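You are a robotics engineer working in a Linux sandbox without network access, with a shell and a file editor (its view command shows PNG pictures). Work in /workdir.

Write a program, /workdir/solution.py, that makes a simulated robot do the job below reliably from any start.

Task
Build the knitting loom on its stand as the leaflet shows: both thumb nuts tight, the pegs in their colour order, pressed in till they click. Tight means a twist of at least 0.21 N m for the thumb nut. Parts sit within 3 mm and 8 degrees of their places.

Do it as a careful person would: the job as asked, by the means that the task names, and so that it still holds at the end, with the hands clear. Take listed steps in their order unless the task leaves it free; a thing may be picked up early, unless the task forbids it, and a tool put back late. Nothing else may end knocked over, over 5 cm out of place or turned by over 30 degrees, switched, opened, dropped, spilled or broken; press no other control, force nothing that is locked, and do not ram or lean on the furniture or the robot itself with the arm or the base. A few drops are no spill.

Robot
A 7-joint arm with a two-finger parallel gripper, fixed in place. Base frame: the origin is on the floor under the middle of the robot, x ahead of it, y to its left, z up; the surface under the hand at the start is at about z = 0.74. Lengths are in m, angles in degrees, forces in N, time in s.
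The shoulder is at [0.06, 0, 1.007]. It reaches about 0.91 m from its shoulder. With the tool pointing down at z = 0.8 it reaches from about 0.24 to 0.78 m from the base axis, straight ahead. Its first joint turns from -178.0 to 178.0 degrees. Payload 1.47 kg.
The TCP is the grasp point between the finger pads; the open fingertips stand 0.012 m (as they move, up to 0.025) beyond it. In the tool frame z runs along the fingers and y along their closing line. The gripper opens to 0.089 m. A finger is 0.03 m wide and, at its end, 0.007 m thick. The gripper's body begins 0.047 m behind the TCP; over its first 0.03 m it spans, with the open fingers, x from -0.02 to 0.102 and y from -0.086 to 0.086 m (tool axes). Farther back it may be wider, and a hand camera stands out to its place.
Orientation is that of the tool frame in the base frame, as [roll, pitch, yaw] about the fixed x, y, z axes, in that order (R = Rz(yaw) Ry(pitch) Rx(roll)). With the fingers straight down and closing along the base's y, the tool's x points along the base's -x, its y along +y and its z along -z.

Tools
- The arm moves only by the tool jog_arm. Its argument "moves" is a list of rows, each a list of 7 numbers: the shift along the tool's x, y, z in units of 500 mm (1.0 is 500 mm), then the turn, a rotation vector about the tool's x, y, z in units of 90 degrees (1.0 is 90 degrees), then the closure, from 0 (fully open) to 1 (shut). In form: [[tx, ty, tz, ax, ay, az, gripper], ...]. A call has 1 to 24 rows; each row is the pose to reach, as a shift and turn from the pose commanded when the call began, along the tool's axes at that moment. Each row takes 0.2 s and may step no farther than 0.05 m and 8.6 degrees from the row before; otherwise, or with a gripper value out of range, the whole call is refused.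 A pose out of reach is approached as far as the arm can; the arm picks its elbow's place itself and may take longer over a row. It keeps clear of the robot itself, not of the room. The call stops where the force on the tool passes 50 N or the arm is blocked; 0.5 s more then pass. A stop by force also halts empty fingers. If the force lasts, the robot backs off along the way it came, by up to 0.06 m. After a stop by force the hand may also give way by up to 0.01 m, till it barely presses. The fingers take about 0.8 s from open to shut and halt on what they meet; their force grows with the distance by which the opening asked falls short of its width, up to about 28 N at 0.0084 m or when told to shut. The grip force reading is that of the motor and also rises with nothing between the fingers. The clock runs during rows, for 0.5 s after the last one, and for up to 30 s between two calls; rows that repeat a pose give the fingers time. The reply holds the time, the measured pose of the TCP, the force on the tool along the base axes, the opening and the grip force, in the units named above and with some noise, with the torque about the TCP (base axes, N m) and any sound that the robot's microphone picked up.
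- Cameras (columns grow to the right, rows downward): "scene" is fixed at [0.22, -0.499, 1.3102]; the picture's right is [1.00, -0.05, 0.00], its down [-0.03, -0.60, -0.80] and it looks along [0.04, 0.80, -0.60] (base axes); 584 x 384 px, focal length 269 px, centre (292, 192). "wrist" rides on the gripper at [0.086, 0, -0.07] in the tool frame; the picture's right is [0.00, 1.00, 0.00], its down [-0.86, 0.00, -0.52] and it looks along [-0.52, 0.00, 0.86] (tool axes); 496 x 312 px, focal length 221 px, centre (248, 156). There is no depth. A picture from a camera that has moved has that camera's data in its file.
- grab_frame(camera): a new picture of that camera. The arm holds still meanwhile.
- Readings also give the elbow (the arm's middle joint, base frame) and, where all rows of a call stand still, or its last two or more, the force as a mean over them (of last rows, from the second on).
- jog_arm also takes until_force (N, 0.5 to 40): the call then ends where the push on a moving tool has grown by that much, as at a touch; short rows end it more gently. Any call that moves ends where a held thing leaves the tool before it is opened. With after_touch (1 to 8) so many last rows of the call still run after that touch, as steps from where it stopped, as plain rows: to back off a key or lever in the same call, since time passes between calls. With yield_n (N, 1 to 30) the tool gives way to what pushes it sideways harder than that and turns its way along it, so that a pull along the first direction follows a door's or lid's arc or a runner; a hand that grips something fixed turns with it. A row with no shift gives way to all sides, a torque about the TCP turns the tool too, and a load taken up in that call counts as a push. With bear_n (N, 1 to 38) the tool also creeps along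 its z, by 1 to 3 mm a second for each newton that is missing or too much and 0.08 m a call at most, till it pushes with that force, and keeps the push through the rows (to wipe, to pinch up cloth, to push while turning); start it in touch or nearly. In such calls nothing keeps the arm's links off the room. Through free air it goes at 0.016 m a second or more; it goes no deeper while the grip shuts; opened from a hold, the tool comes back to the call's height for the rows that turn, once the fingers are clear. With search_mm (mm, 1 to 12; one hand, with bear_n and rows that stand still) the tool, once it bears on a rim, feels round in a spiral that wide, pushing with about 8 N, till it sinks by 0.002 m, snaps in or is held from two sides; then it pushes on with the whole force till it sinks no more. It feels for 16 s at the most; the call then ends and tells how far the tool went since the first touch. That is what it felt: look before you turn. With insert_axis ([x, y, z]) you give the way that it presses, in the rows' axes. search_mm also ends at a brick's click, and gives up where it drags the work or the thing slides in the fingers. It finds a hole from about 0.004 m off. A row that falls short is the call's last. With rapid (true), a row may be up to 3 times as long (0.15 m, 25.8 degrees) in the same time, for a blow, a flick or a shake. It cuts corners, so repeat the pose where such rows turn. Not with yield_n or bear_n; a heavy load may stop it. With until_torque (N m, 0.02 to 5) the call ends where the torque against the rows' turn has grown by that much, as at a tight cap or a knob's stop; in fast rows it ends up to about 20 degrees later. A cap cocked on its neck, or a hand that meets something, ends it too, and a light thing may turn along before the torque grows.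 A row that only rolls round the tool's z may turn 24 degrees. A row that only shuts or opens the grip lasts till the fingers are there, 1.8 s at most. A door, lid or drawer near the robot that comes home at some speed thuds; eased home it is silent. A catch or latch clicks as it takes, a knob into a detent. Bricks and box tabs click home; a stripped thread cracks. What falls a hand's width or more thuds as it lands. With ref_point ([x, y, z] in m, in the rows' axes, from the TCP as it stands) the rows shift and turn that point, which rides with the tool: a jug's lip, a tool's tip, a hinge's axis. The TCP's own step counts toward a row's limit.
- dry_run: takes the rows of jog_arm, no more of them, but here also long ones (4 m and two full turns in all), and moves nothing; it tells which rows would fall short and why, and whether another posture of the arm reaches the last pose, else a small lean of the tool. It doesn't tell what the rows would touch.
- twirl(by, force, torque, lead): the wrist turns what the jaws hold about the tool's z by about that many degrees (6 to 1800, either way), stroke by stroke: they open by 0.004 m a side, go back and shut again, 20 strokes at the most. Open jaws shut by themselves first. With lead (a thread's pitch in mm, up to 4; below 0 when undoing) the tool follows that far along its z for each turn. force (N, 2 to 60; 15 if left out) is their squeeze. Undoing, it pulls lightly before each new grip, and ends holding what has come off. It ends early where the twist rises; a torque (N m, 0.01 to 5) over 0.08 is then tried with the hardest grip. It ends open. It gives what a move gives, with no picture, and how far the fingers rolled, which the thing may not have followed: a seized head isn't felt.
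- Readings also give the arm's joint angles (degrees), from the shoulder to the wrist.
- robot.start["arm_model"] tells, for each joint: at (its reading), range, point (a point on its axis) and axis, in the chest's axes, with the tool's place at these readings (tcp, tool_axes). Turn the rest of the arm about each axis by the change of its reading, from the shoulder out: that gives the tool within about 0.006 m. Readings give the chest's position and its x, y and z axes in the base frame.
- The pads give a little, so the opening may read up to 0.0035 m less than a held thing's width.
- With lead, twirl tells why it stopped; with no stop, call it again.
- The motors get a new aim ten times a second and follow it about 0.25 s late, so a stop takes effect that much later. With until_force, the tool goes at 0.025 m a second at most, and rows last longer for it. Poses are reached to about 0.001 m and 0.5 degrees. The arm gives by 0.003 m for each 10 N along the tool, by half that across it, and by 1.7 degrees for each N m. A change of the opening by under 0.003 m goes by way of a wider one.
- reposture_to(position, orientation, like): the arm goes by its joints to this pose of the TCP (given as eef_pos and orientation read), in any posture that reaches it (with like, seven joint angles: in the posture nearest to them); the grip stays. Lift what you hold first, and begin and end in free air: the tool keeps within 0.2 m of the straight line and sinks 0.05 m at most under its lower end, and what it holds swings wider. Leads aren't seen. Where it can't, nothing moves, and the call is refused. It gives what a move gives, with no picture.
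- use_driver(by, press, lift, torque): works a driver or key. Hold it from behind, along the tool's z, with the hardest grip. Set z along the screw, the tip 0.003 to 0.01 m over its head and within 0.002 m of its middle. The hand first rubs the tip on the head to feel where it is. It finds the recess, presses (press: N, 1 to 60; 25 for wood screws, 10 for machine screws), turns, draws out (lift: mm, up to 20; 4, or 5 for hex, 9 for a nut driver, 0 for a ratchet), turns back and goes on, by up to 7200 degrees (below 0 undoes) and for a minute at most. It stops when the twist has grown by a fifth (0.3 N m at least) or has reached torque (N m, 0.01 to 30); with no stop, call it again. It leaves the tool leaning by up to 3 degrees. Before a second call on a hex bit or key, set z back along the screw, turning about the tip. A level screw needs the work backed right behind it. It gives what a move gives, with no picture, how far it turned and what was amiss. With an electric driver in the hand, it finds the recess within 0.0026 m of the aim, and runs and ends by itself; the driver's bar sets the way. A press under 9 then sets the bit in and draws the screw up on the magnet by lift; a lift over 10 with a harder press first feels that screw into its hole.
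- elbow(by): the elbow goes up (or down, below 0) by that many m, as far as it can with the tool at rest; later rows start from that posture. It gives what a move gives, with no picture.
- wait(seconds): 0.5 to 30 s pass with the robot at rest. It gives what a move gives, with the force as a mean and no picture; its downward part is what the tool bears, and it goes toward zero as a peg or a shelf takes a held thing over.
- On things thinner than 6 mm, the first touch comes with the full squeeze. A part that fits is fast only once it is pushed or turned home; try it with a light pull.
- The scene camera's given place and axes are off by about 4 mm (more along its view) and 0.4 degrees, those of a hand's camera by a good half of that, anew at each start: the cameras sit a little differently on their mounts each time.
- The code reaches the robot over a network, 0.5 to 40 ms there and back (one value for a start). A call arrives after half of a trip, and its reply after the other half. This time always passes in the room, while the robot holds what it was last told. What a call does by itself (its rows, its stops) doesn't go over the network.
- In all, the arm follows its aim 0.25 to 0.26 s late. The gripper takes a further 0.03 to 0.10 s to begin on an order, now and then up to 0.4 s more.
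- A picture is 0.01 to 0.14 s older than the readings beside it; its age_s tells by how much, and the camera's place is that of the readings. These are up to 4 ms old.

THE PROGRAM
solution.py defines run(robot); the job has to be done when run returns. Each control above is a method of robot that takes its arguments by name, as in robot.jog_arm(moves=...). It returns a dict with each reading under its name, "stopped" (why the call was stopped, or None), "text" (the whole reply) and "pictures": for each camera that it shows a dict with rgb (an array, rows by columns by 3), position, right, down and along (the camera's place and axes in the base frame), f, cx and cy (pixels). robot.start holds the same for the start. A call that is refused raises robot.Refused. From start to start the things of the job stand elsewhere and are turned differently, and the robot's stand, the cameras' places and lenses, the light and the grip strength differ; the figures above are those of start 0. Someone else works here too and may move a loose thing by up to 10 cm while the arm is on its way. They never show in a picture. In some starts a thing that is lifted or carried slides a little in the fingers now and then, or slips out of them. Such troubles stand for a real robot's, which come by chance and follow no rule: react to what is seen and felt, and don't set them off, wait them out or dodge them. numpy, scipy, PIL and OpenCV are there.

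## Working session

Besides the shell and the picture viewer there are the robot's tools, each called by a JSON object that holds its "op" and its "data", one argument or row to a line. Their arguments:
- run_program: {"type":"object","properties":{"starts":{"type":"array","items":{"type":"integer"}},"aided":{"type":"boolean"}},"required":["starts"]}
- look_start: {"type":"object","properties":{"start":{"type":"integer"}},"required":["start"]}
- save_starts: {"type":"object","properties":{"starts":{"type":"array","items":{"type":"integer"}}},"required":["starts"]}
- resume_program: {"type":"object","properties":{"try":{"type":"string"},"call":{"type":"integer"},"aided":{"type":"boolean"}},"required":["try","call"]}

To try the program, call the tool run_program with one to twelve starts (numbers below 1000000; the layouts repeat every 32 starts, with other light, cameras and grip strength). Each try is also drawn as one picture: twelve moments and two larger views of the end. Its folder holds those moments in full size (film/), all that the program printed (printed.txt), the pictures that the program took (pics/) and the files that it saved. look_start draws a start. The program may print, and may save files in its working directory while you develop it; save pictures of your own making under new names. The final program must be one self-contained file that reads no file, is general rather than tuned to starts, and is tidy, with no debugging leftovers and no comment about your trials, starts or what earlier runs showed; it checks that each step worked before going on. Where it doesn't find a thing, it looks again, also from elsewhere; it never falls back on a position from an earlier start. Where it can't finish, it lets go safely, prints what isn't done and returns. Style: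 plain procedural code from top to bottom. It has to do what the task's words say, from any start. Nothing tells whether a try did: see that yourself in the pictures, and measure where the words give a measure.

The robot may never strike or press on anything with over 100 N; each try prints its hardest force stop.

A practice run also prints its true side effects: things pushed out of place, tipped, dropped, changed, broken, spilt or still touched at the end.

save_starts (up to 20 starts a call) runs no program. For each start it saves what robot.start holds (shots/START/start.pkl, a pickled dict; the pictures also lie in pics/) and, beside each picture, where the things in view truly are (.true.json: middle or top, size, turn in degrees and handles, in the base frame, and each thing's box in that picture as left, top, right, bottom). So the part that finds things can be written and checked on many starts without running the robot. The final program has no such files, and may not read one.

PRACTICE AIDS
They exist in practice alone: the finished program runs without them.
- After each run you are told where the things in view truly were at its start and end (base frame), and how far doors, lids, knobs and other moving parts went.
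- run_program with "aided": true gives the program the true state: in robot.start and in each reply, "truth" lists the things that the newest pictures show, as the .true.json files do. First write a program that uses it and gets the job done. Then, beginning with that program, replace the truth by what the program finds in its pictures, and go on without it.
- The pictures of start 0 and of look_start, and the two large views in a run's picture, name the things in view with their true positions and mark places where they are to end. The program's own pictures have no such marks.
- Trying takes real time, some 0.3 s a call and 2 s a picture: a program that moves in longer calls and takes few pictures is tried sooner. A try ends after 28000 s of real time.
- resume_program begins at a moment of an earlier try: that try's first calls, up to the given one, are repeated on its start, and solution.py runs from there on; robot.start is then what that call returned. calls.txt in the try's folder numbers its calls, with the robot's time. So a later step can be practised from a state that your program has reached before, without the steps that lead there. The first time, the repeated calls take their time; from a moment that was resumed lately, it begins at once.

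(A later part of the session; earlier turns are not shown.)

{"op": "run_program", "data": {
  "starts": [2000,2001,2002,2003,2004,2005,2006,2007,2008,2009,2010,2011]
}}

```text
start 2000: the program ran to its end; ended at 1211 s after 632 calls; force stops 0; side effects: none; picture: runs/040_start2000/film.png
truly, at the start (base frame, m): loom ring middle [0.233, 0.434, 0.756], turned -118.0 degrees; wooden sleeve middle [0.457, 0.128, 0.776], turned 0.0 degrees; wooden sleeve middle [0.741, 0.204, 0.749], turned 136.0 degrees; thumb nut middle [0.393, 0.208, 0.756], turned 124.0 degrees; thumb nut middle [0.532, 0.098, 0.756], turned 3.0 degrees; pink loom peg middle [0.722, 0.092, 0.755], turned 112.0 degrees; teal loom peg middle [0.347, 0.091, 0.763], turned -39.0 degrees; yellow loom peg middle [0.593, -0.095, 0.763], turned -148.0 degrees; pink loom peg middle [0.362, 0.228, 0.755], turned -139.0 degrees; teal loom peg middle [0.53, -0.022, 0.754], turned -89.0 degrees; yellow loom peg middle [0.429, 0.066, 0.763], turned 68.0 degrees; pink loom peg middle [0.349, 0.139, 0.763], turned 156.0 degrees; teal loom peg middle [0.578, 0.344, 0.763], turned 123.0 degrees; yellow loom peg middle [0.647, 0.141, 0.755], turned -140.0 degrees; pink loom peg middle [0.761, 0.035, 0.763], turned -71.0 degrees; teal loom peg middle [0.467, 0.011, 0.763], turned -176.0 degrees
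truly, at the end (base frame, m): loom ring middle [0.487, 0.281, 0.829], turned 135.0 degrees; wooden sleeve middle [0.413, 0.357, 0.794], turned 22.0 degrees; thumb nut middle [0.413, 0.356, 0.843], turned -38.0 degrees; thumb nut middle [0.56, 0.206, 0.843], turned -37.0 degrees; pink loom peg middle [0.515, 0.329, 0.848], turned 2.0 degrees; teal loom peg middle [0.487, 0.336, 0.848], turned -68.0 degrees; yellow loom peg middle [0.514, 0.234, 0.848], turned -102.0 degrees; pink loom peg middle [0.44, 0.309, 0.848], turned -91.0 degrees; teal loom peg middle [0.432, 0.282, 0.848], turned -150.0 degrees; yellow loom peg middle [0.46, 0.329, 0.848], turned 85.0 degrees; pink loom peg middle [0.459, 0.234, 0.849], turned 156.0 degrees; teal loom peg middle [0.542, 0.281, 0.848], turned -177.0 degrees; yellow loom peg middle [0.535, 0.308, 0.848], turned 1.0 degrees; pink loom peg middle [0.535, 0.254, 0.849], turned -45.0 degrees; teal loom peg middle [0.487, 0.226, 0.848], turned 169.0 degrees; yellow loom peg middle [0.44, 0.254, 0.849], turned 118.0 degrees
Mishap: the peg isn't in the grip
The loom is built.

start 2001: the program ran to its end; ended at 1286 s after 680 calls; force stops 0; side effects: none; picture: runs/040_start2001/film.png
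truly, at the start (base frame, m): loom ring middle [0.334, 0.564, 0.756], turned -125.0 degrees; wooden sleeve middle [0.371, 0.302, 0.776], turned -128.0 degrees; wooden sleeve middle [0.293, 0.31, 0.767], turned 56.0 degrees; thumb nut middle [0.455, 0.163, 0.747], turned 102.0 degrees; thumb nut middle [0.566, 0.081, 0.756], turned 29.0 degrees; pink loom peg middle [0.832, 0.24, 0.763], turned 107.0 degrees; teal loom peg middle [0.646, 0.207, 0.755], turned -177.0 degrees; yellow loom peg middle [0.776, 0.247, 0.755], turned -137.0 degrees; pink loom peg middle [0.321, 0.26, 0.763], turned 2.0 degrees; teal loom peg middle [0.567, 0.014, 0.763], turned -46.0 degrees; yellow loom peg middle [0.423, 0.245, 0.755], turned -82.0 degrees; pink loom peg middle [0.531, 0.151, 0.755], turned 33.0 degrees; teal loom peg middle [0.723, 0.066, 0.763], turned 76.0 degrees; yellow loom peg middle [0.493, 0.129, 0.763], turned 92.0 degrees; pink loom peg middle [0.628, 0.034, 0.755], turned 113.0 degrees; teal loom peg middle [0.757, 0.049, 0.763], turned 42.0 degrees
truly, at the end (base frame, m): loom ring middle [0.557, 0.352, 0.829], turned 135.0 degrees; wooden sleeve middle [0.483, 0.427, 0.794], turned -112.0 degrees; thumb nut middle [0.483, 0.427, 0.843], turned 91.0 degrees; thumb nut middle [0.63, 0.277, 0.843], turned 30.0 degrees; pink loom peg middle [0.605, 0.325, 0.849], turned 122.0 degrees; teal loom peg middle [0.558, 0.407, 0.848], turned -27.0 degrees; yellow loom peg middle [0.605, 0.379, 0.848], turned -33.0 degrees; pink loom peg middle [0.529, 0.305, 0.849], turned -16.0 degrees; teal loom peg middle [0.502, 0.353, 0.849], turned 28.0 degrees; yellow loom peg middle [0.53, 0.4, 0.848], turned 29.0 degrees; pink loom peg middle [0.585, 0.4, 0.848],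 turned 42.0 degrees; teal loom peg middle [0.557, 0.297, 0.848], turned 45.0 degrees; yellow loom peg middle [0.585, 0.305, 0.849], turned 107.0 degrees; pink loom peg middle [0.51, 0.38, 0.849], turned 137.0 degrees; teal loom peg middle [0.612, 0.352, 0.848], turned 118.0 degrees; yellow loom peg middle [0.509, 0.325, 0.848], turned 120.0 degrees
The loom is built.

start 2002: the program ran to its end; ended at 1232 s after 653 calls; force stops 0; side effects: none; picture: runs/040_start2002/film.png
truly, at the start (base frame, m): loom ring middle [0.297, 0.458, 0.756], turned -153.0 degrees; wooden sleeve middle [0.499, 0.098, 0.749], turned 137.0 degrees; wooden sleeve middle [0.735, -0.048, 0.767], turned 56.0 degrees; thumb nut middle [0.436, 0.217, 0.756], turned -135.0 degrees; thumb nut middle [0.534, 0.059, 0.747], turned -179.0 degrees; pink loom peg middle [0.759, 0.036, 0.763], turned -113.0 degrees; teal loom peg middle [0.647, 0.028, 0.755], turned -167.0 degrees; yellow loom peg middle [0.583, 0.177, 0.755], turned -94.0 degrees; pink loom peg middle [0.678, 0.009, 0.755], turned 66.0 degrees; teal loom peg middle [0.596, 0.033, 0.763], turned -110.0 degrees; yellow loom peg middle [0.582, 0.123, 0.755], turned -5.0 degrees; pink loom peg middle [0.774, 0.089, 0.755], turned -122.0 degrees; teal loom peg middle [0.668, -0.048, 0.763], turned 7.0 degrees; pink loom peg middle [0.851, 0.235, 0.763], turned -161.0 degrees; teal loom peg middle [0.814, 0.262, 0.763], turned -54.0 degrees; yellow loom peg middle [0.518, 0.204, 0.755], turned 68.0 degrees
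truly, at the end (base frame, m): loom ring middle [0.593, 0.318, 0.829], turned 135.0 degrees; wooden sleeve middle [0.519, 0.391, 0.794], turned 113.0 degrees; thumb nut middle [0.667, 0.243, 0.843], turned -168.0 degrees; thumb nut middle [0.519, 0.391, 0.843], turned 177.0 degrees; pink loom peg middle [0.566, 0.27, 0.848], turned -99.0 degrees; teal loom peg middle [0.593, 0.263, 0.849], turned 178.0 degrees; yellow loom peg middle [0.62, 0.27, 0.848], turned -148.0 degrees; pink loom peg middle [0.545, 0.345, 0.848], turned 122.0 degrees; teal loom peg middle [0.538, 0.318, 0.848], turned -48.0 degrees; yellow loom peg middle [0.641, 0.345, 0.848], turned -149.0 degrees; pink loom peg middle [0.641, 0.29, 0.849], turned 170.0 degrees; teal loom peg middle [0.648, 0.318, 0.848], turned 81.0 degrees; yellow loom peg middle [0.546, 0.29, 0.849], turned 133.0 degrees; pink loom peg middle [0.621, 0.365, 0.849], turned -164.0 degrees; teal loom peg middle [0.593, 0.373, 0.849], turned -39.0 degrees; yellow loom peg middle [0.566, 0.365, 0.848], turned 31.0 degrees
The loom is built.

start 2003: the program ran to its end; ended at 1173 s after 596 calls; force stops 0; side effects: none; picture: runs/040_start2003/film.png
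truly, at the start (base frame, m): loom ring middle [0.24, 0.647, 0.754], turned -73.0 degrees; wooden sleeve middle [0.513, 0.296, 0.776], turned -55.0 degrees; wooden sleeve middle [0.352, 0.482, 0.776], turned 62.0 degrees; thumb nut middle [0.288, 0.395, 0.747], turned 51.0 degrees; thumb nut middle [0.583, 0.166, 0.756], turned 50.0 degrees; pink loom peg middle [0.791, 0.322, 0.763], turned -28.0 degrees; teal loom peg middle [0.408, 0.38, 0.755], turned -151.0 degrees; yellow loom peg middle [0.815, 0.257, 0.763], turned -90.0 degrees; pink loom peg middle [0.532, 0.267, 0.755], turned 32.0 degrees; teal loom peg middle [0.624, 0.333, 0.755], turned 143.0 degrees; yellow loom peg middle [0.816, 0.355, 0.746], turned 112.0 degrees; pink loom peg middle [0.721, 0.187, 0.763], turned 174.0 degrees; teal loom peg middle [0.516, 0.199, 0.755], turned 149.0 degrees; yellow loom peg middle [0.381, 0.315, 0.746], turned 48.0 degrees; pink loom peg middle [0.779, 0.267, 0.763], turned -45.0 degrees; teal loom peg middle [0.409, 0.236, 0.763], turned 30.0 degrees
truly, at the end (base frame, m): loom ring middle [0.522, 0.46, 0.829], turned -45.0 degrees; thumb nut middle [0.448, 0.533, 0.843], turned 25.0 degrees; thumb nut middle [0.597, 0.385, 0.843], turned 11.0 degrees; pink loom peg middle [0.57, 0.432, 0.849], turned -12.0 degrees; teal loom peg middle [0.523, 0.404, 0.849], turned -119.0 degrees; yellow loom peg middle [0.475, 0.432, 0.849], turned -74.0 degrees; pink loom peg middle [0.475, 0.487, 0.849], turned -103.0 degrees; teal loom peg middle [0.577, 0.46, 0.848], turned 45.0 degrees; yellow loom peg middle [0.494, 0.507, 0.848], turned 150.0 degrees; pink loom peg middle [0.495, 0.412, 0.848], turned -156.0 degrees; teal loom peg middle [0.522, 0.515, 0.848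], turned 62.0 degrees; yellow loom peg middle [0.57, 0.487, 0.848], turned -86.0 degrees; pink loom peg middle [0.55, 0.507, 0.849], turned -30.0 degrees; teal loom peg middle [0.468, 0.46, 0.849], turned 75.0 degrees; yellow loom peg middle [0.551, 0.412, 0.849], turned 142.0 degrees; loom stand middle [0.522, 0.459, 0.801], turned -45.0 degrees
Mishap: the nut isn't in the grip
The loom is built.

start 2004: the program ran to its end; ended at 1310 s after 710 calls; force stops 0; side effects: none; picture: runs/040_start2004/film.png
truly, at the start (base frame, m): loom ring middle [0.262, 0.59, 0.756], turned -59.0 degrees; wooden sleeve middle [0.226, 0.354, 0.776], turned -27.0 degrees; wooden sleeve middle [0.339, 0.353, 0.776], turned -25.0 degrees; thumb nut middle [0.411, 0.276, 0.756], turned -124.0 degrees; thumb nut middle [0.32, 0.194, 0.747], turned 24.0 degrees; pink loom peg middle [0.544, 0.07, 0.755], turned 70.0 degrees; yellow loom peg middle [0.744, 0.311, 0.746], turned -45.0 degrees; pink loom peg middle [0.351, 0.274, 0.755], turned -68.0 degrees; teal loom peg middle [0.762, 0.215, 0.763], turned 42.0 degrees; yellow loom peg middle [0.487, 0.137, 0.755], turned -100.0 degrees; pink loom peg middle [0.616, 0.38, 0.763], turned 96.0 degrees; pink loom peg middle [0.581, 0.03, 0.763], turned 168.0 degrees; teal loom peg middle [0.506, 0.047, 0.763], turned -89.0 degrees; yellow loom peg middle [0.445, 0.218, 0.755], turned -164.0 degrees; loom stand middle [0.451, 0.387, 0.801], turned -45.0 degrees; loom project board middle [0.416, 0.352, 0.751], turned -45.0 degrees
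truly, at the end (base frame, m): loom ring middle [0.449, 0.385, 0.829], turned -45.0 degrees; wooden sleeve middle [0.523, 0.311, 0.794], turned 7.0 degrees; wooden sleeve middle [0.375, 0.46, 0.794], turned -8.0 degrees; thumb nut middle [0.375, 0.46, 0.843], turned 26.0 degrees; thumb nut middle [0.522, 0.31, 0.843], turned -3.0 degrees; pink loom peg middle [0.477, 0.433, 0.849], turned 136.0 degrees; teal loom peg middle [0.449, 0.33, 0.848], turned 84.0 degrees; yellow loom peg middle [0.423, 0.433, 0.848], turned -19.0 degrees; pink loom peg middle [0.497, 0.358, 0.849], turned 136.0 degrees; teal loom peg middle [0.45, 0.441, 0.849], turned 57.0 degrees; yellow loom peg middle [0.402, 0.359, 0.849], turned 132.0 degrees; pink loom peg middle [0.402, 0.413, 0.849], turned 145.0 degrees; teal loom peg middle [0.504, 0.385, 0.848], turned -114.0 degrees; yellow loom peg middle [0.477, 0.338, 0.849], turned 144.0 degrees; pink loom peg middle [0.422, 0.338, 0.849], turned -147.0 degrees; teal loom peg middle [0.394, 0.386, 0.849], turned -28.0 degrees
Mishap: the sleeve isn't in the grip
Mishap: the ring isn't in the grip
The loom is built.

start 2005: the program ran to its end; ended at 1277 s after 671 calls; force stops 0; side effects: none; picture: runs/040_start2005/film.png
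truly, at the start (base frame, m): loom ring middle [0.242, 0.522, 0.756], turned -126.0 degrees; wooden sleeve middle [0.304, 0.243, 0.767], turned 167.0 degrees; wooden sleeve middle [0.609, -0.036, 0.767], turned -162.0 degrees; thumb nut middle [0.281, 0.292, 0.756], turned 45.0 degrees; thumb nut middle [0.48, 0.118, 0.756], turned -67.0 degrees; pink loom peg middle [0.769, 0.217, 0.763], turned -78.0 degrees; teal loom peg middle [0.53, 0.064, 0.755], turned 130.0 degrees; yellow loom peg middle [0.645, 0.014, 0.763], turned -41.0 degrees; pink loom peg middle [0.389, 0.288, 0.755], turned -179.0 degrees; teal loom peg middle [0.786, 0.18, 0.763], turned -141.0 degrees; yellow loom peg middle [0.57, 0.202, 0.755], turned 102.0 degrees; pink loom peg middle [0.675, 0.049, 0.763], turned 6.0 degrees; teal loom peg middle [0.503, 0.047, 0.763], turned -60.0 degrees; yellow loom peg middle [0.753, 0.271, 0.763], turned -49.0 degrees; pink loom peg middle [0.666, 0.185, 0.755], turned -140.0 degrees; teal loom peg middle [0.627, 0.361, 0.763], turned -85.0 degrees
truly, at the end (base frame, m): loom ring middle [0.492, 0.346, 0.829], turned 133.0 degrees; wooden sleeve middle [0.419, 0.422, 0.794], turned 155.0 degrees; wooden sleeve middle [0.564, 0.27, 0.794], turned -128.0 degrees; thumb nut middle [0.42, 0.422, 0.843], turned 2.0 degrees; thumb nut middle [0.564, 0.27, 0.843], turned -76.0 degrees; pink loom peg middle [0.521, 0.393, 0.848], turned -48.0 degrees; teal loom peg middle [0.491, 0.291, 0.849], turned -122.0 degrees; yellow loom peg middle [0.519, 0.298, 0.849], turned -11.0 degrees; pink loom peg middle [0.463, 0.299, 0.848], turned -15.0 degrees; teal loom peg middle [0.494, 0.401, 0.849], turned -126.0 degrees; yellow loom peg middle [0.541, 0.372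, 0.848], turned -108.0 degrees; pink loom peg middle [0.445, 0.374, 0.848], turned 50.0 degrees; teal loom peg middle [0.437, 0.347, 0.849], turned 16.0 degrees; yellow loom peg middle [0.444, 0.32, 0.848], turned -49.0 degrees; pink loom peg middle [0.539, 0.317, 0.848], turned 50.0 degrees; teal loom peg middle [0.547, 0.344, 0.849], turned -9.0 degrees
The loom is built.

start 2006: the program ran to its end; ended at 1203 s after 649 calls; force stops 0; side effects: none; picture: runs/040_start2006/film.png
truly, at the start (base frame, m): loom ring middle [0.324, 0.451, 0.756], turned 43.0 degrees; wooden sleeve middle [0.282, 0.258, 0.767], turned -170.0 degrees; wooden sleeve middle [0.482, 0.205, 0.776], turned 65.0 degrees; thumb nut middle [0.35, 0.269, 0.756], turned 43.0 degrees; thumb nut middle [0.597, -0.021, 0.756], turned -80.0 degrees; pink loom peg middle [0.798, 0.221, 0.763], turned -152.0 degrees; teal loom peg middle [0.41, 0.136, 0.75], turned 144.0 degrees; yellow loom peg middle [0.468, 0.075, 0.746], turned 48.0 degrees; pink loom peg middle [0.709, 0.041, 0.763], turned -66.0 degrees; teal loom peg middle [0.691, 0.164, 0.755], turned -139.0 degrees; yellow loom peg middle [0.787, 0.078, 0.763], turned 115.0 degrees; pink loom peg middle [0.638, 0.354, 0.763], turned 42.0 degrees; teal loom peg middle [0.798, 0.123, 0.763], turned 123.0 degrees; yellow loom peg middle [0.56, -0.041, 0.763], turned 131.0 degrees; pink loom peg middle [0.753, 0.018, 0.763], turned 116.0 degrees; teal loom peg middle [0.536, 0.016, 0.763], turned -86.0 degrees
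truly, at the end (base frame, m): loom ring middle [0.523, 0.317, 0.829], turned -45.0 degrees; wooden sleeve middle [0.447, 0.391, 0.794], turned 70.0 degrees; thumb nut middle [0.447, 0.391, 0.843], turned -47.0 degrees; thumb nut middle [0.597, 0.243, 0.843], turned -73.0 degrees; pink loom peg middle [0.55, 0.365, 0.849], turned -137.0 degrees; teal loom peg middle [0.523, 0.262, 0.848], turned -68.0 degrees; yellow loom peg middle [0.476, 0.29, 0.849], turned -9.0 degrees; pink loom peg middle [0.571, 0.29, 0.849], turned -38.0 degrees; teal loom peg middle [0.578, 0.317, 0.848], turned -53.0 degrees; yellow loom peg middle [0.495, 0.365, 0.849], turned 144.0 degrees; pink loom peg middle [0.475, 0.344, 0.849], turned 86.0 degrees; teal loom peg middle [0.523, 0.372, 0.849], turned 155.0 degrees; yellow loom peg middle [0.551, 0.27, 0.848], turned 161.0 degrees; pink loom peg middle [0.496, 0.269, 0.849], turned 146.0 degrees; teal loom peg middle [0.468, 0.317, 0.849], turned -8.0 degrees; yellow loom peg middle [0.57, 0.345, 0.848], turned 156.0 degrees
The loom is built.

start 2007: the program ran to its end; ended at 1251 s after 657 calls; force stops 0; side effects: none; picture: runs/040_start2007/film.png
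truly, at the start (base frame, m): loom ring middle [0.257, 0.626, 0.756], turned -58.0 degrees; wooden sleeve middle [0.297, 0.313, 0.767], turned 104.0 degrees; wooden sleeve middle [0.5, 0.111, 0.767], turned 18.0 degrees; thumb nut middle [0.282, 0.363, 0.756], turned 167.0 degrees; thumb nut middle [0.342, 0.258, 0.747], turned 47.0 degrees; pink loom peg middle [0.602, 0.088, 0.763], turned 150.0 degrees; teal loom peg middle [0.715, 0.356, 0.763], turned 132.0 degrees; yellow loom peg middle [0.364, 0.382, 0.755], turned 127.0 degrees; pink loom peg middle [0.746, 0.226, 0.763], turned 86.0 degrees; teal loom peg middle [0.403, 0.318, 0.755], turned -145.0 degrees; yellow loom peg middle [0.47, 0.147, 0.763], turned -158.0 degrees; pink loom peg middle [0.796, 0.254, 0.746], turned 160.0 degrees; teal loom peg middle [0.439, 0.207, 0.755], turned -173.0 degrees; yellow loom peg middle [0.409, 0.221, 0.763], turned -70.0 degrees; pink loom peg middle [0.476, 0.28, 0.755], turned 17.0 degrees; teal loom peg middle [0.608, 0.47, 0.763], turned 125.0 degrees
truly, at the end (base frame, m): loom ring middle [0.486, 0.424, 0.829], turned -45.0 degrees; wooden sleeve middle [0.411, 0.498, 0.794], turned 130.0 degrees; thumb nut middle [0.412, 0.497, 0.843], turned 147.0 degrees; thumb nut middle [0.561, 0.35, 0.843], turned 8.0 degrees; pink loom peg middle [0.459, 0.377, 0.849], turned 178.0 degrees; teal loom peg middle [0.431, 0.424, 0.848], turned 147.0 degrees; yellow loom peg middle [0.439, 0.397, 0.849], turned 132.0 degrees; pink loom peg middle [0.513, 0.472, 0.849], turned 117.0 degrees; teal loom peg middle [0.486, 0.369, 0.848], turned -89.0 degrees; yellow loom peg middle [0.459, 0.472, 0.848], turned -144.0 degrees; pink loom peg middle [0.438, 0.452,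 0.849], turned -125.0 degrees; teal loom peg middle [0.486, 0.479, 0.848], turned 40.0 degrees; yellow loom peg middle [0.514, 0.377, 0.849], turned -71.0 degrees; pink loom peg middle [0.534, 0.397, 0.848], turned 29.0 degrees; teal loom peg middle [0.541, 0.425, 0.849], turned -177.0 degrees; yellow loom peg middle [0.534, 0.452, 0.848], turned -9.0 degrees
The loom is built.

start 2008: the program ran to its end; ended at 1170 s after 625 calls; force stops 0; side effects: none; picture: runs/040_start2008/film.png
truly, at the start (base frame, m): loom ring middle [0.245, 0.574, 0.756], turned 138.0 degrees; wooden sleeve middle [0.248, 0.293, 0.767], turned -71.0 degrees; wooden sleeve middle [0.516, 0.057, 0.776], turned 49.0 degrees; thumb nut middle [0.298, 0.224, 0.747], turned 69.0 degrees; thumb nut middle [0.326, 0.289, 0.756], turned -15.0 degrees; pink loom peg middle [0.379, 0.185, 0.763], turned 55.0 degrees; teal loom peg middle [0.585, 0.304, 0.755], turned -69.0 degrees; yellow loom peg middle [0.586, 0.201, 0.762], turned 16.0 degrees; pink loom peg middle [0.402, 0.273, 0.755], turned 29.0 degrees; teal loom peg middle [0.72, 0.23, 0.755], turned -158.0 degrees; yellow loom peg middle [0.612, 0.056, 0.763], turned 79.0 degrees; pink loom peg middle [0.424, 0.095, 0.763], turned -65.0 degrees; teal loom peg middle [0.767, 0.201, 0.763], turned 131.0 degrees; yellow loom peg middle [0.564, 0.035, 0.763], turned 123.0 degrees; pink loom peg middle [0.725, 0.303, 0.763], turned -18.0 degrees; teal loom peg middle [0.658, 0.139, 0.763], turned -92.0 degrees
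truly, at the end (base frame, m): loom ring middle [0.453, 0.388, 0.829], turned 135.0 degrees; wooden sleeve middle [0.379, 0.462, 0.794], turned -69.0 degrees; wooden sleeve middle [0.527, 0.313, 0.794], turned 79.0 degrees; thumb nut middle [0.379, 0.462, 0.843], turned 57.0 degrees; thumb nut middle [0.527, 0.313, 0.843], turned -86.0 degrees; pink loom peg middle [0.426, 0.34, 0.849], turned 71.0 degrees; teal loom peg middle [0.508, 0.388, 0.848], turned 31.0 degrees; yellow loom peg middle [0.501, 0.415, 0.848], turned 97.0 degrees; pink loom peg middle [0.501, 0.36, 0.848], turned 1.0 degrees; teal loom peg middle [0.453, 0.333, 0.848], turned -118.0 degrees; yellow loom peg middle [0.426, 0.436, 0.849], turned 109.0 degrees; pink loom peg middle [0.406, 0.416, 0.849], turned -5.0 degrees; teal loom peg middle [0.453, 0.443, 0.849], turned 146.0 degrees; yellow loom peg middle [0.481, 0.34, 0.849], turned 154.0 degrees; pink loom peg middle [0.481, 0.436, 0.849], turned -3.0 degrees; teal loom peg middle [0.398, 0.388, 0.848], turned -32.0 degrees
The loom is built.

start 2009: the program ran to its end; ended at 1248 s after 662 calls; force stops 0; side effects: none; picture: runs/040_start2009/film.png
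truly, at the start (base frame, m): loom ring middle [0.605, 0.373, 0.756], turned -87.0 degrees; wooden sleeve middle [0.415, -0.025, 0.749], turned 90.0 degrees; wooden sleeve middle [0.591, -0.238, 0.749], turned 173.0 degrees; thumb nut middle [0.44, 0.229, 0.753], turned 97.0 degrees; thumb nut middle [0.473, -0.166, 0.756], turned -1.0 degrees; pink loom peg middle [0.463, 0.009, 0.755], turned -157.0 degrees; teal loom peg middle [0.716, -0.266, 0.746], turned -92.0 degrees; yellow loom peg middle [0.425, -0.165, 0.763], turned 58.0 degrees; pink loom peg middle [0.438, 0.048, 0.763], turned -13.0 degrees; teal loom peg middle [0.472, -0.105, 0.755], turned -83.0 degrees; yellow loom peg middle [0.773, -0.172, 0.763], turned -87.0 degrees; pink loom peg middle [0.557, -0.262, 0.763], turned 86.0 degrees; teal loom peg middle [0.681, -0.24, 0.763], turned -47.0 degrees; yellow loom peg middle [0.534, -0.027, 0.755], turned 180.0 degrees; pink loom peg middle [0.75, -0.002, 0.763], turned 81.0 degrees; teal loom peg middle [0.423, 0.124, 0.763], turned -112.0 degrees
truly, at the end (base frame, m): loom ring middle [0.644, 0.105, 0.829], turned -90.0 degrees; wooden sleeve middle [0.643, 0.0, 0.794], turned 22.0 degrees; wooden sleeve middle [0.644, 0.21, 0.794], turned 83.0 degrees; thumb nut middle [0.644, 0.21, 0.843], turned -151.0 degrees; thumb nut middle [0.643, 0.0, 0.843], turned -59.0 degrees; pink loom peg middle [0.591, 0.091, 0.848], turned -136.0 degrees; teal loom peg middle [0.683, 0.143, 0.848], turned 121.0 degrees; yellow loom peg middle [0.63, 0.052, 0.849], turned 73.0 degrees; pink loom peg middle [0.697, 0.119, 0.849], turned 35.0 degrees; teal loom peg middle [0.605, 0.066, 0.848], turned -166.0 degrees; yellow loom peg middle [0.659, 0.158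, 0.848], turned -88.0 degrees; pink loom peg middle [0.63, 0.158, 0.849], turned 132.0 degrees; teal loom peg middle [0.605, 0.144, 0.849], turned -1.0 degrees; yellow loom peg middle [0.591, 0.119, 0.848], turned 78.0 degrees; pink loom peg middle [0.658, 0.051, 0.849], turned 140.0 degrees; teal loom peg middle [0.683, 0.066, 0.848], turned -98.0 degrees
Mishap: the peg isn't in the grip
The loom is built.

start 2010: the program ran to its end; ended at 1199 s after 658 calls; force stops 0; side effects: none; picture: runs/040_start2010/film.png
truly, at the start (base frame, m): loom ring middle [0.218, 0.557, 0.756], turned 43.0 degrees; wooden sleeve middle [0.31, 0.211, 0.767], turned -158.0 degrees; wooden sleeve middle [0.35, 0.298, 0.776], turned -131.0 degrees; thumb nut middle [0.243, 0.348, 0.756], turned -14.0 degrees; thumb nut middle [0.142, 0.411, 0.748], turned 152.0 degrees; pink loom peg middle [0.229, 0.28, 0.763], turned 26.0 degrees; teal loom peg middle [0.536, 0.071, 0.746], turned -71.0 degrees; pink loom peg middle [0.735, 0.24, 0.763], turned -6.0 degrees; teal loom peg middle [0.426, 0.155, 0.754], turned -15.0 degrees; yellow loom peg middle [0.482, 0.503, 0.763], turned 122.0 degrees; pink loom peg middle [0.52, 0.481, 0.763], turned -35.0 degrees; teal loom peg middle [0.387, 0.148, 0.763], turned 177.0 degrees; yellow loom peg middle [0.411, 0.207, 0.755], turned 161.0 degrees; pink loom peg middle [0.68, 0.313, 0.763], turned -51.0 degrees; teal loom peg middle [0.638, 0.378, 0.746], turned 66.0 degrees; yellow loom peg middle [0.687, 0.203, 0.763], turned -27.0 degrees
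truly, at the end (base frame, m): loom ring middle [0.415, 0.422, 0.829], turned -45.0 degrees; wooden sleeve middle [0.489, 0.348, 0.794], turned -155.0 degrees; wooden sleeve middle [0.34, 0.496, 0.794], turned -116.0 degrees; thumb nut middle [0.34, 0.496, 0.843], turned -33.0 degrees; thumb nut middle [0.49, 0.348, 0.843], turned 132.0 degrees; pink loom peg middle [0.442, 0.47, 0.849], turned 13.0 degrees; teal loom peg middle [0.415, 0.367, 0.848], turned 89.0 degrees; yellow loom peg middle [0.368, 0.394, 0.848], turned 140.0 degrees; pink loom peg middle [0.367, 0.449, 0.848], turned 38.0 degrees; teal loom peg middle [0.414, 0.477, 0.849], turned 122.0 degrees; yellow loom peg middle [0.462, 0.45, 0.848], turned 45.0 degrees; teal loom peg middle [0.36, 0.422, 0.849], turned -136.0 degrees; yellow loom peg middle [0.387, 0.469, 0.848], turned 47.0 degrees; pink loom peg middle [0.463, 0.395, 0.849], turned -36.0 degrees; teal loom peg middle [0.47, 0.423, 0.849], turned -70.0 degrees; yellow loom peg middle [0.443, 0.375, 0.849], turned -14.0 degrees
The loom is built.

start 2011: the program ran to its end; ended at 1353 s after 713 calls; force stops 0; side effects: none; picture: runs/040_start2011/film.png
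truly, at the start (base frame, m): loom ring middle [0.345, 0.51, 0.756], turned 82.0 degrees; wooden sleeve middle [0.478, 0.235, 0.776], turned 56.0 degrees; wooden sleeve middle [0.488, 0.11, 0.749], turned -46.0 degrees; thumb nut middle [0.561, 0.083, 0.756], turned -23.0 degrees; thumb nut middle [0.399, 0.217, 0.747], turned -58.0 degrees; pink loom peg middle [0.587, 0.166, 0.755], turned 43.0 degrees; teal loom peg middle [0.677, -0.029, 0.754], turned -46.0 degrees; yellow loom peg middle [0.791, 0.227, 0.755], turned 47.0 degrees; pink loom peg middle [0.48, 0.156, 0.753], turned -52.0 degrees; teal loom peg middle [0.623, -0.032, 0.746], turned -114.0 degrees; yellow loom peg middle [0.438, 0.17, 0.763], turned 133.0 degrees; pink loom peg middle [0.639, 0.13, 0.755], turned 15.0 degrees; teal loom peg middle [0.834, 0.04, 0.763], turned 14.0 degrees; yellow loom peg middle [0.543, 0.145, 0.755], turned 129.0 degrees; pink loom peg middle [0.901, 0.187, 0.746], turned -150.0 degrees; teal loom peg middle [0.699, 0.163, 0.755], turned 43.0 degrees
truly, at the end (base frame, m): loom ring middle [0.59, 0.313, 0.829], turned -45.0 degrees; wooden sleeve middle [0.517, 0.389, 0.794], turned 66.0 degrees; wooden sleeve middle [0.664, 0.239, 0.794], turned -38.0 degrees; thumb nut middle [0.664, 0.239, 0.843], turned -46.0 degrees; thumb nut middle [0.517, 0.389, 0.843], turned -79.0 degrees; pink loom peg middle [0.563, 0.266, 0.848], turned -1.0 degrees; teal loom peg middle [0.645, 0.313, 0.848], turned 30.0 degrees; yellow loom peg middle [0.638, 0.341, 0.848], turned -152.0 degrees; pink loom peg middle [0.618, 0.361, 0.848], turned 114.0 degrees; teal loom peg middle [0.591, 0.368, 0.848], turned 153.0 degrees; yellow loom peg middle [0.618, 0.266, 0.849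], turned 133.0 degrees; pink loom peg middle [0.543, 0.341, 0.849], turned -81.0 degrees; teal loom peg middle [0.536, 0.314, 0.849], turned 44.0 degrees; yellow loom peg middle [0.543, 0.287, 0.849], turned 121.0 degrees; pink loom peg middle [0.638, 0.286, 0.849], turned -146.0 degrees; teal loom peg middle [0.59, 0.258, 0.848], turned -122.0 degrees
The loom is built.
```

```bash
cd /workdir; ls runs/040_start2000 runs/040_start2000/film; ls runs/040_start2000/pics | tail -4; grep -n -i -E "twirl" runs/040_start2000/calls.txt | cut -c1-300; grep -i -c -E "click|snap" runs/040_start2000/calls.txt; sed -n 300,304p runs/040_start2000/calls.txt | cut -c1-300; cat runs/040_start2000/printed.txt
```

```text
runs/040_start2000:
calls.txt
film
film.png
pics
printed.txt
solution.py

runs/040_start2000/film:
00_0s.png
01_22s.png
02_56s.png
03_97s.png
04_143s.png
05_179s.png
06_256s.png
07_441s.png
08_695s.png
09_861s.png
10_1119s.png
11_1211s.png
678_wrist.json
678_wrist.png
681_wrist.json
681_wrist.png
197:197 343.1 s twirl
198:198 404.7 s twirl
199:199 441.2 s twirl
250:250 560.8 s twirl
251:251 622.1 s twirl
252:252 659.4 s twirl
0
300 723.5 s jog_arm
301 725.8 s jog_arm
302 728.0 s reposture_to
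303 730.2 s reposture_to
304 731.2 s wait
Mishap: the peg isn't in the grip
The loom is built.
```

View /workdir/runs/040_start2005/film.png

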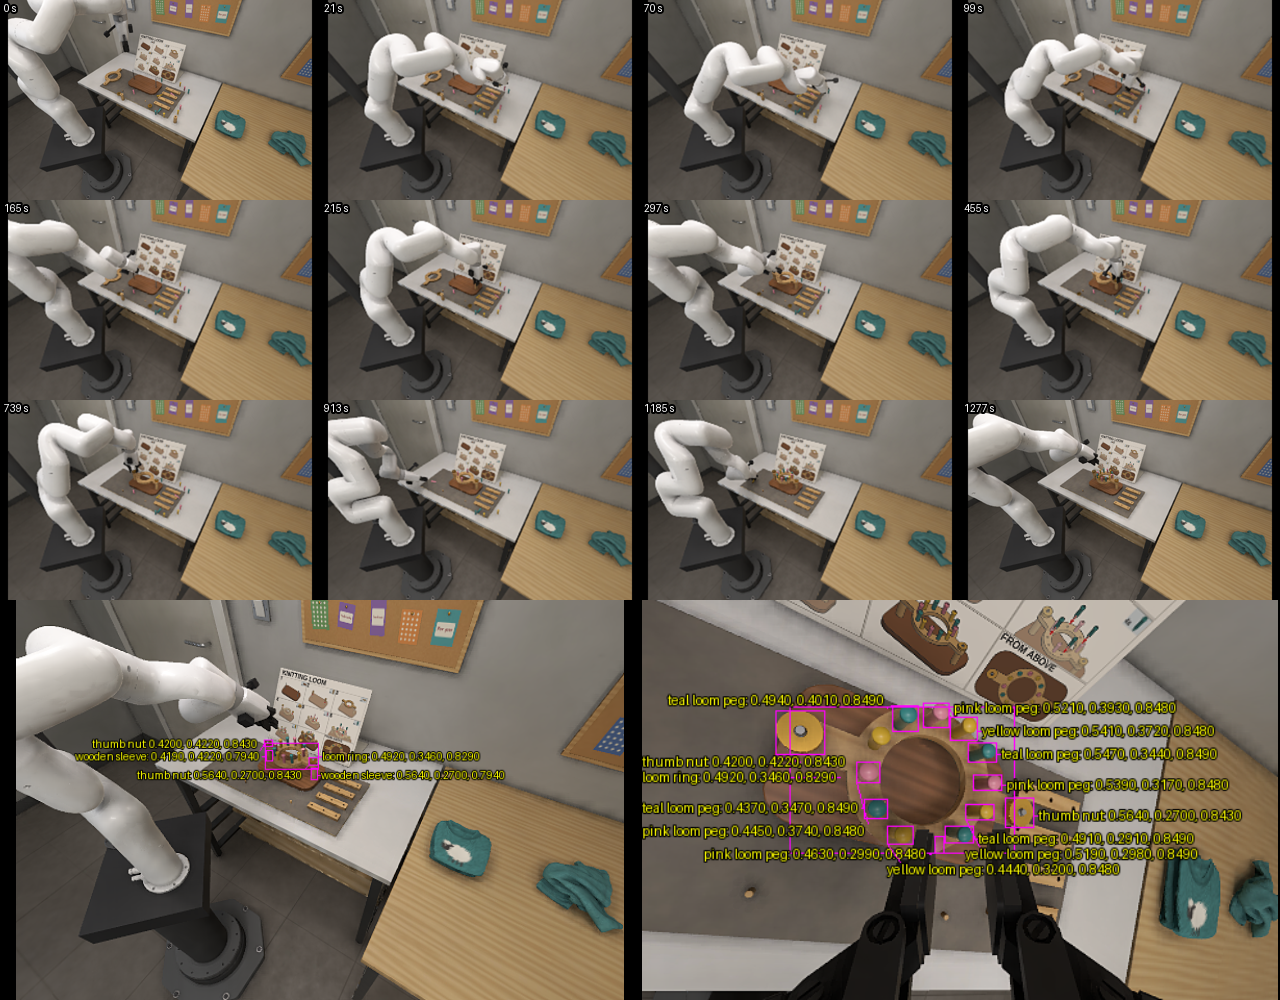

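```bash
cd /workdir && cat > t52.py <<'E'
import sys,glob,cv2,numpy as np,re
ims=[]
for d in sorted(glob.glob(f'runs/{sys.argv[1]}_start*')):
    fs=sorted(glob.glob(d+'/pics/*_wrist.png'),key=lambda s:int(re.findall(r'(\d+)_wrist',s)[0]))
    im=cv2.imread(fs[-3])[20:260,88:408]
    cv2.putText(im,d.split('start')[1],(4,16),0,0.55,(255,255,255),2); ims.append(im)
    c=open(d+'/calls.txt').read(); print(d,'twirls',c.count('twirl'))
while len(ims)%4: ims.append(ims[0]*0)
cv2.imwrite('v/a.png',np.vstack([np.hstack(ims[k:k+4]) for k in range(0,len(ims),4)]))
E
python3 t52.py 040
```

```text
runs/040_start2000 twirls 6
runs/040_start2001 twirls 6
runs/040_start2002 twirls 6
runs/040_start2003 twirls 6
runs/040_start2004 twirls 6
runs/040_start2005 twirls 6
runs/040_start2006 twirls 6
runs/040_start2007 twirls 6
runs/040_start2008 twirls 6
runs/040_start2009 twirls 6
runs/040_start2010 twirls 6
runs/040_start2011 twirls 6
```

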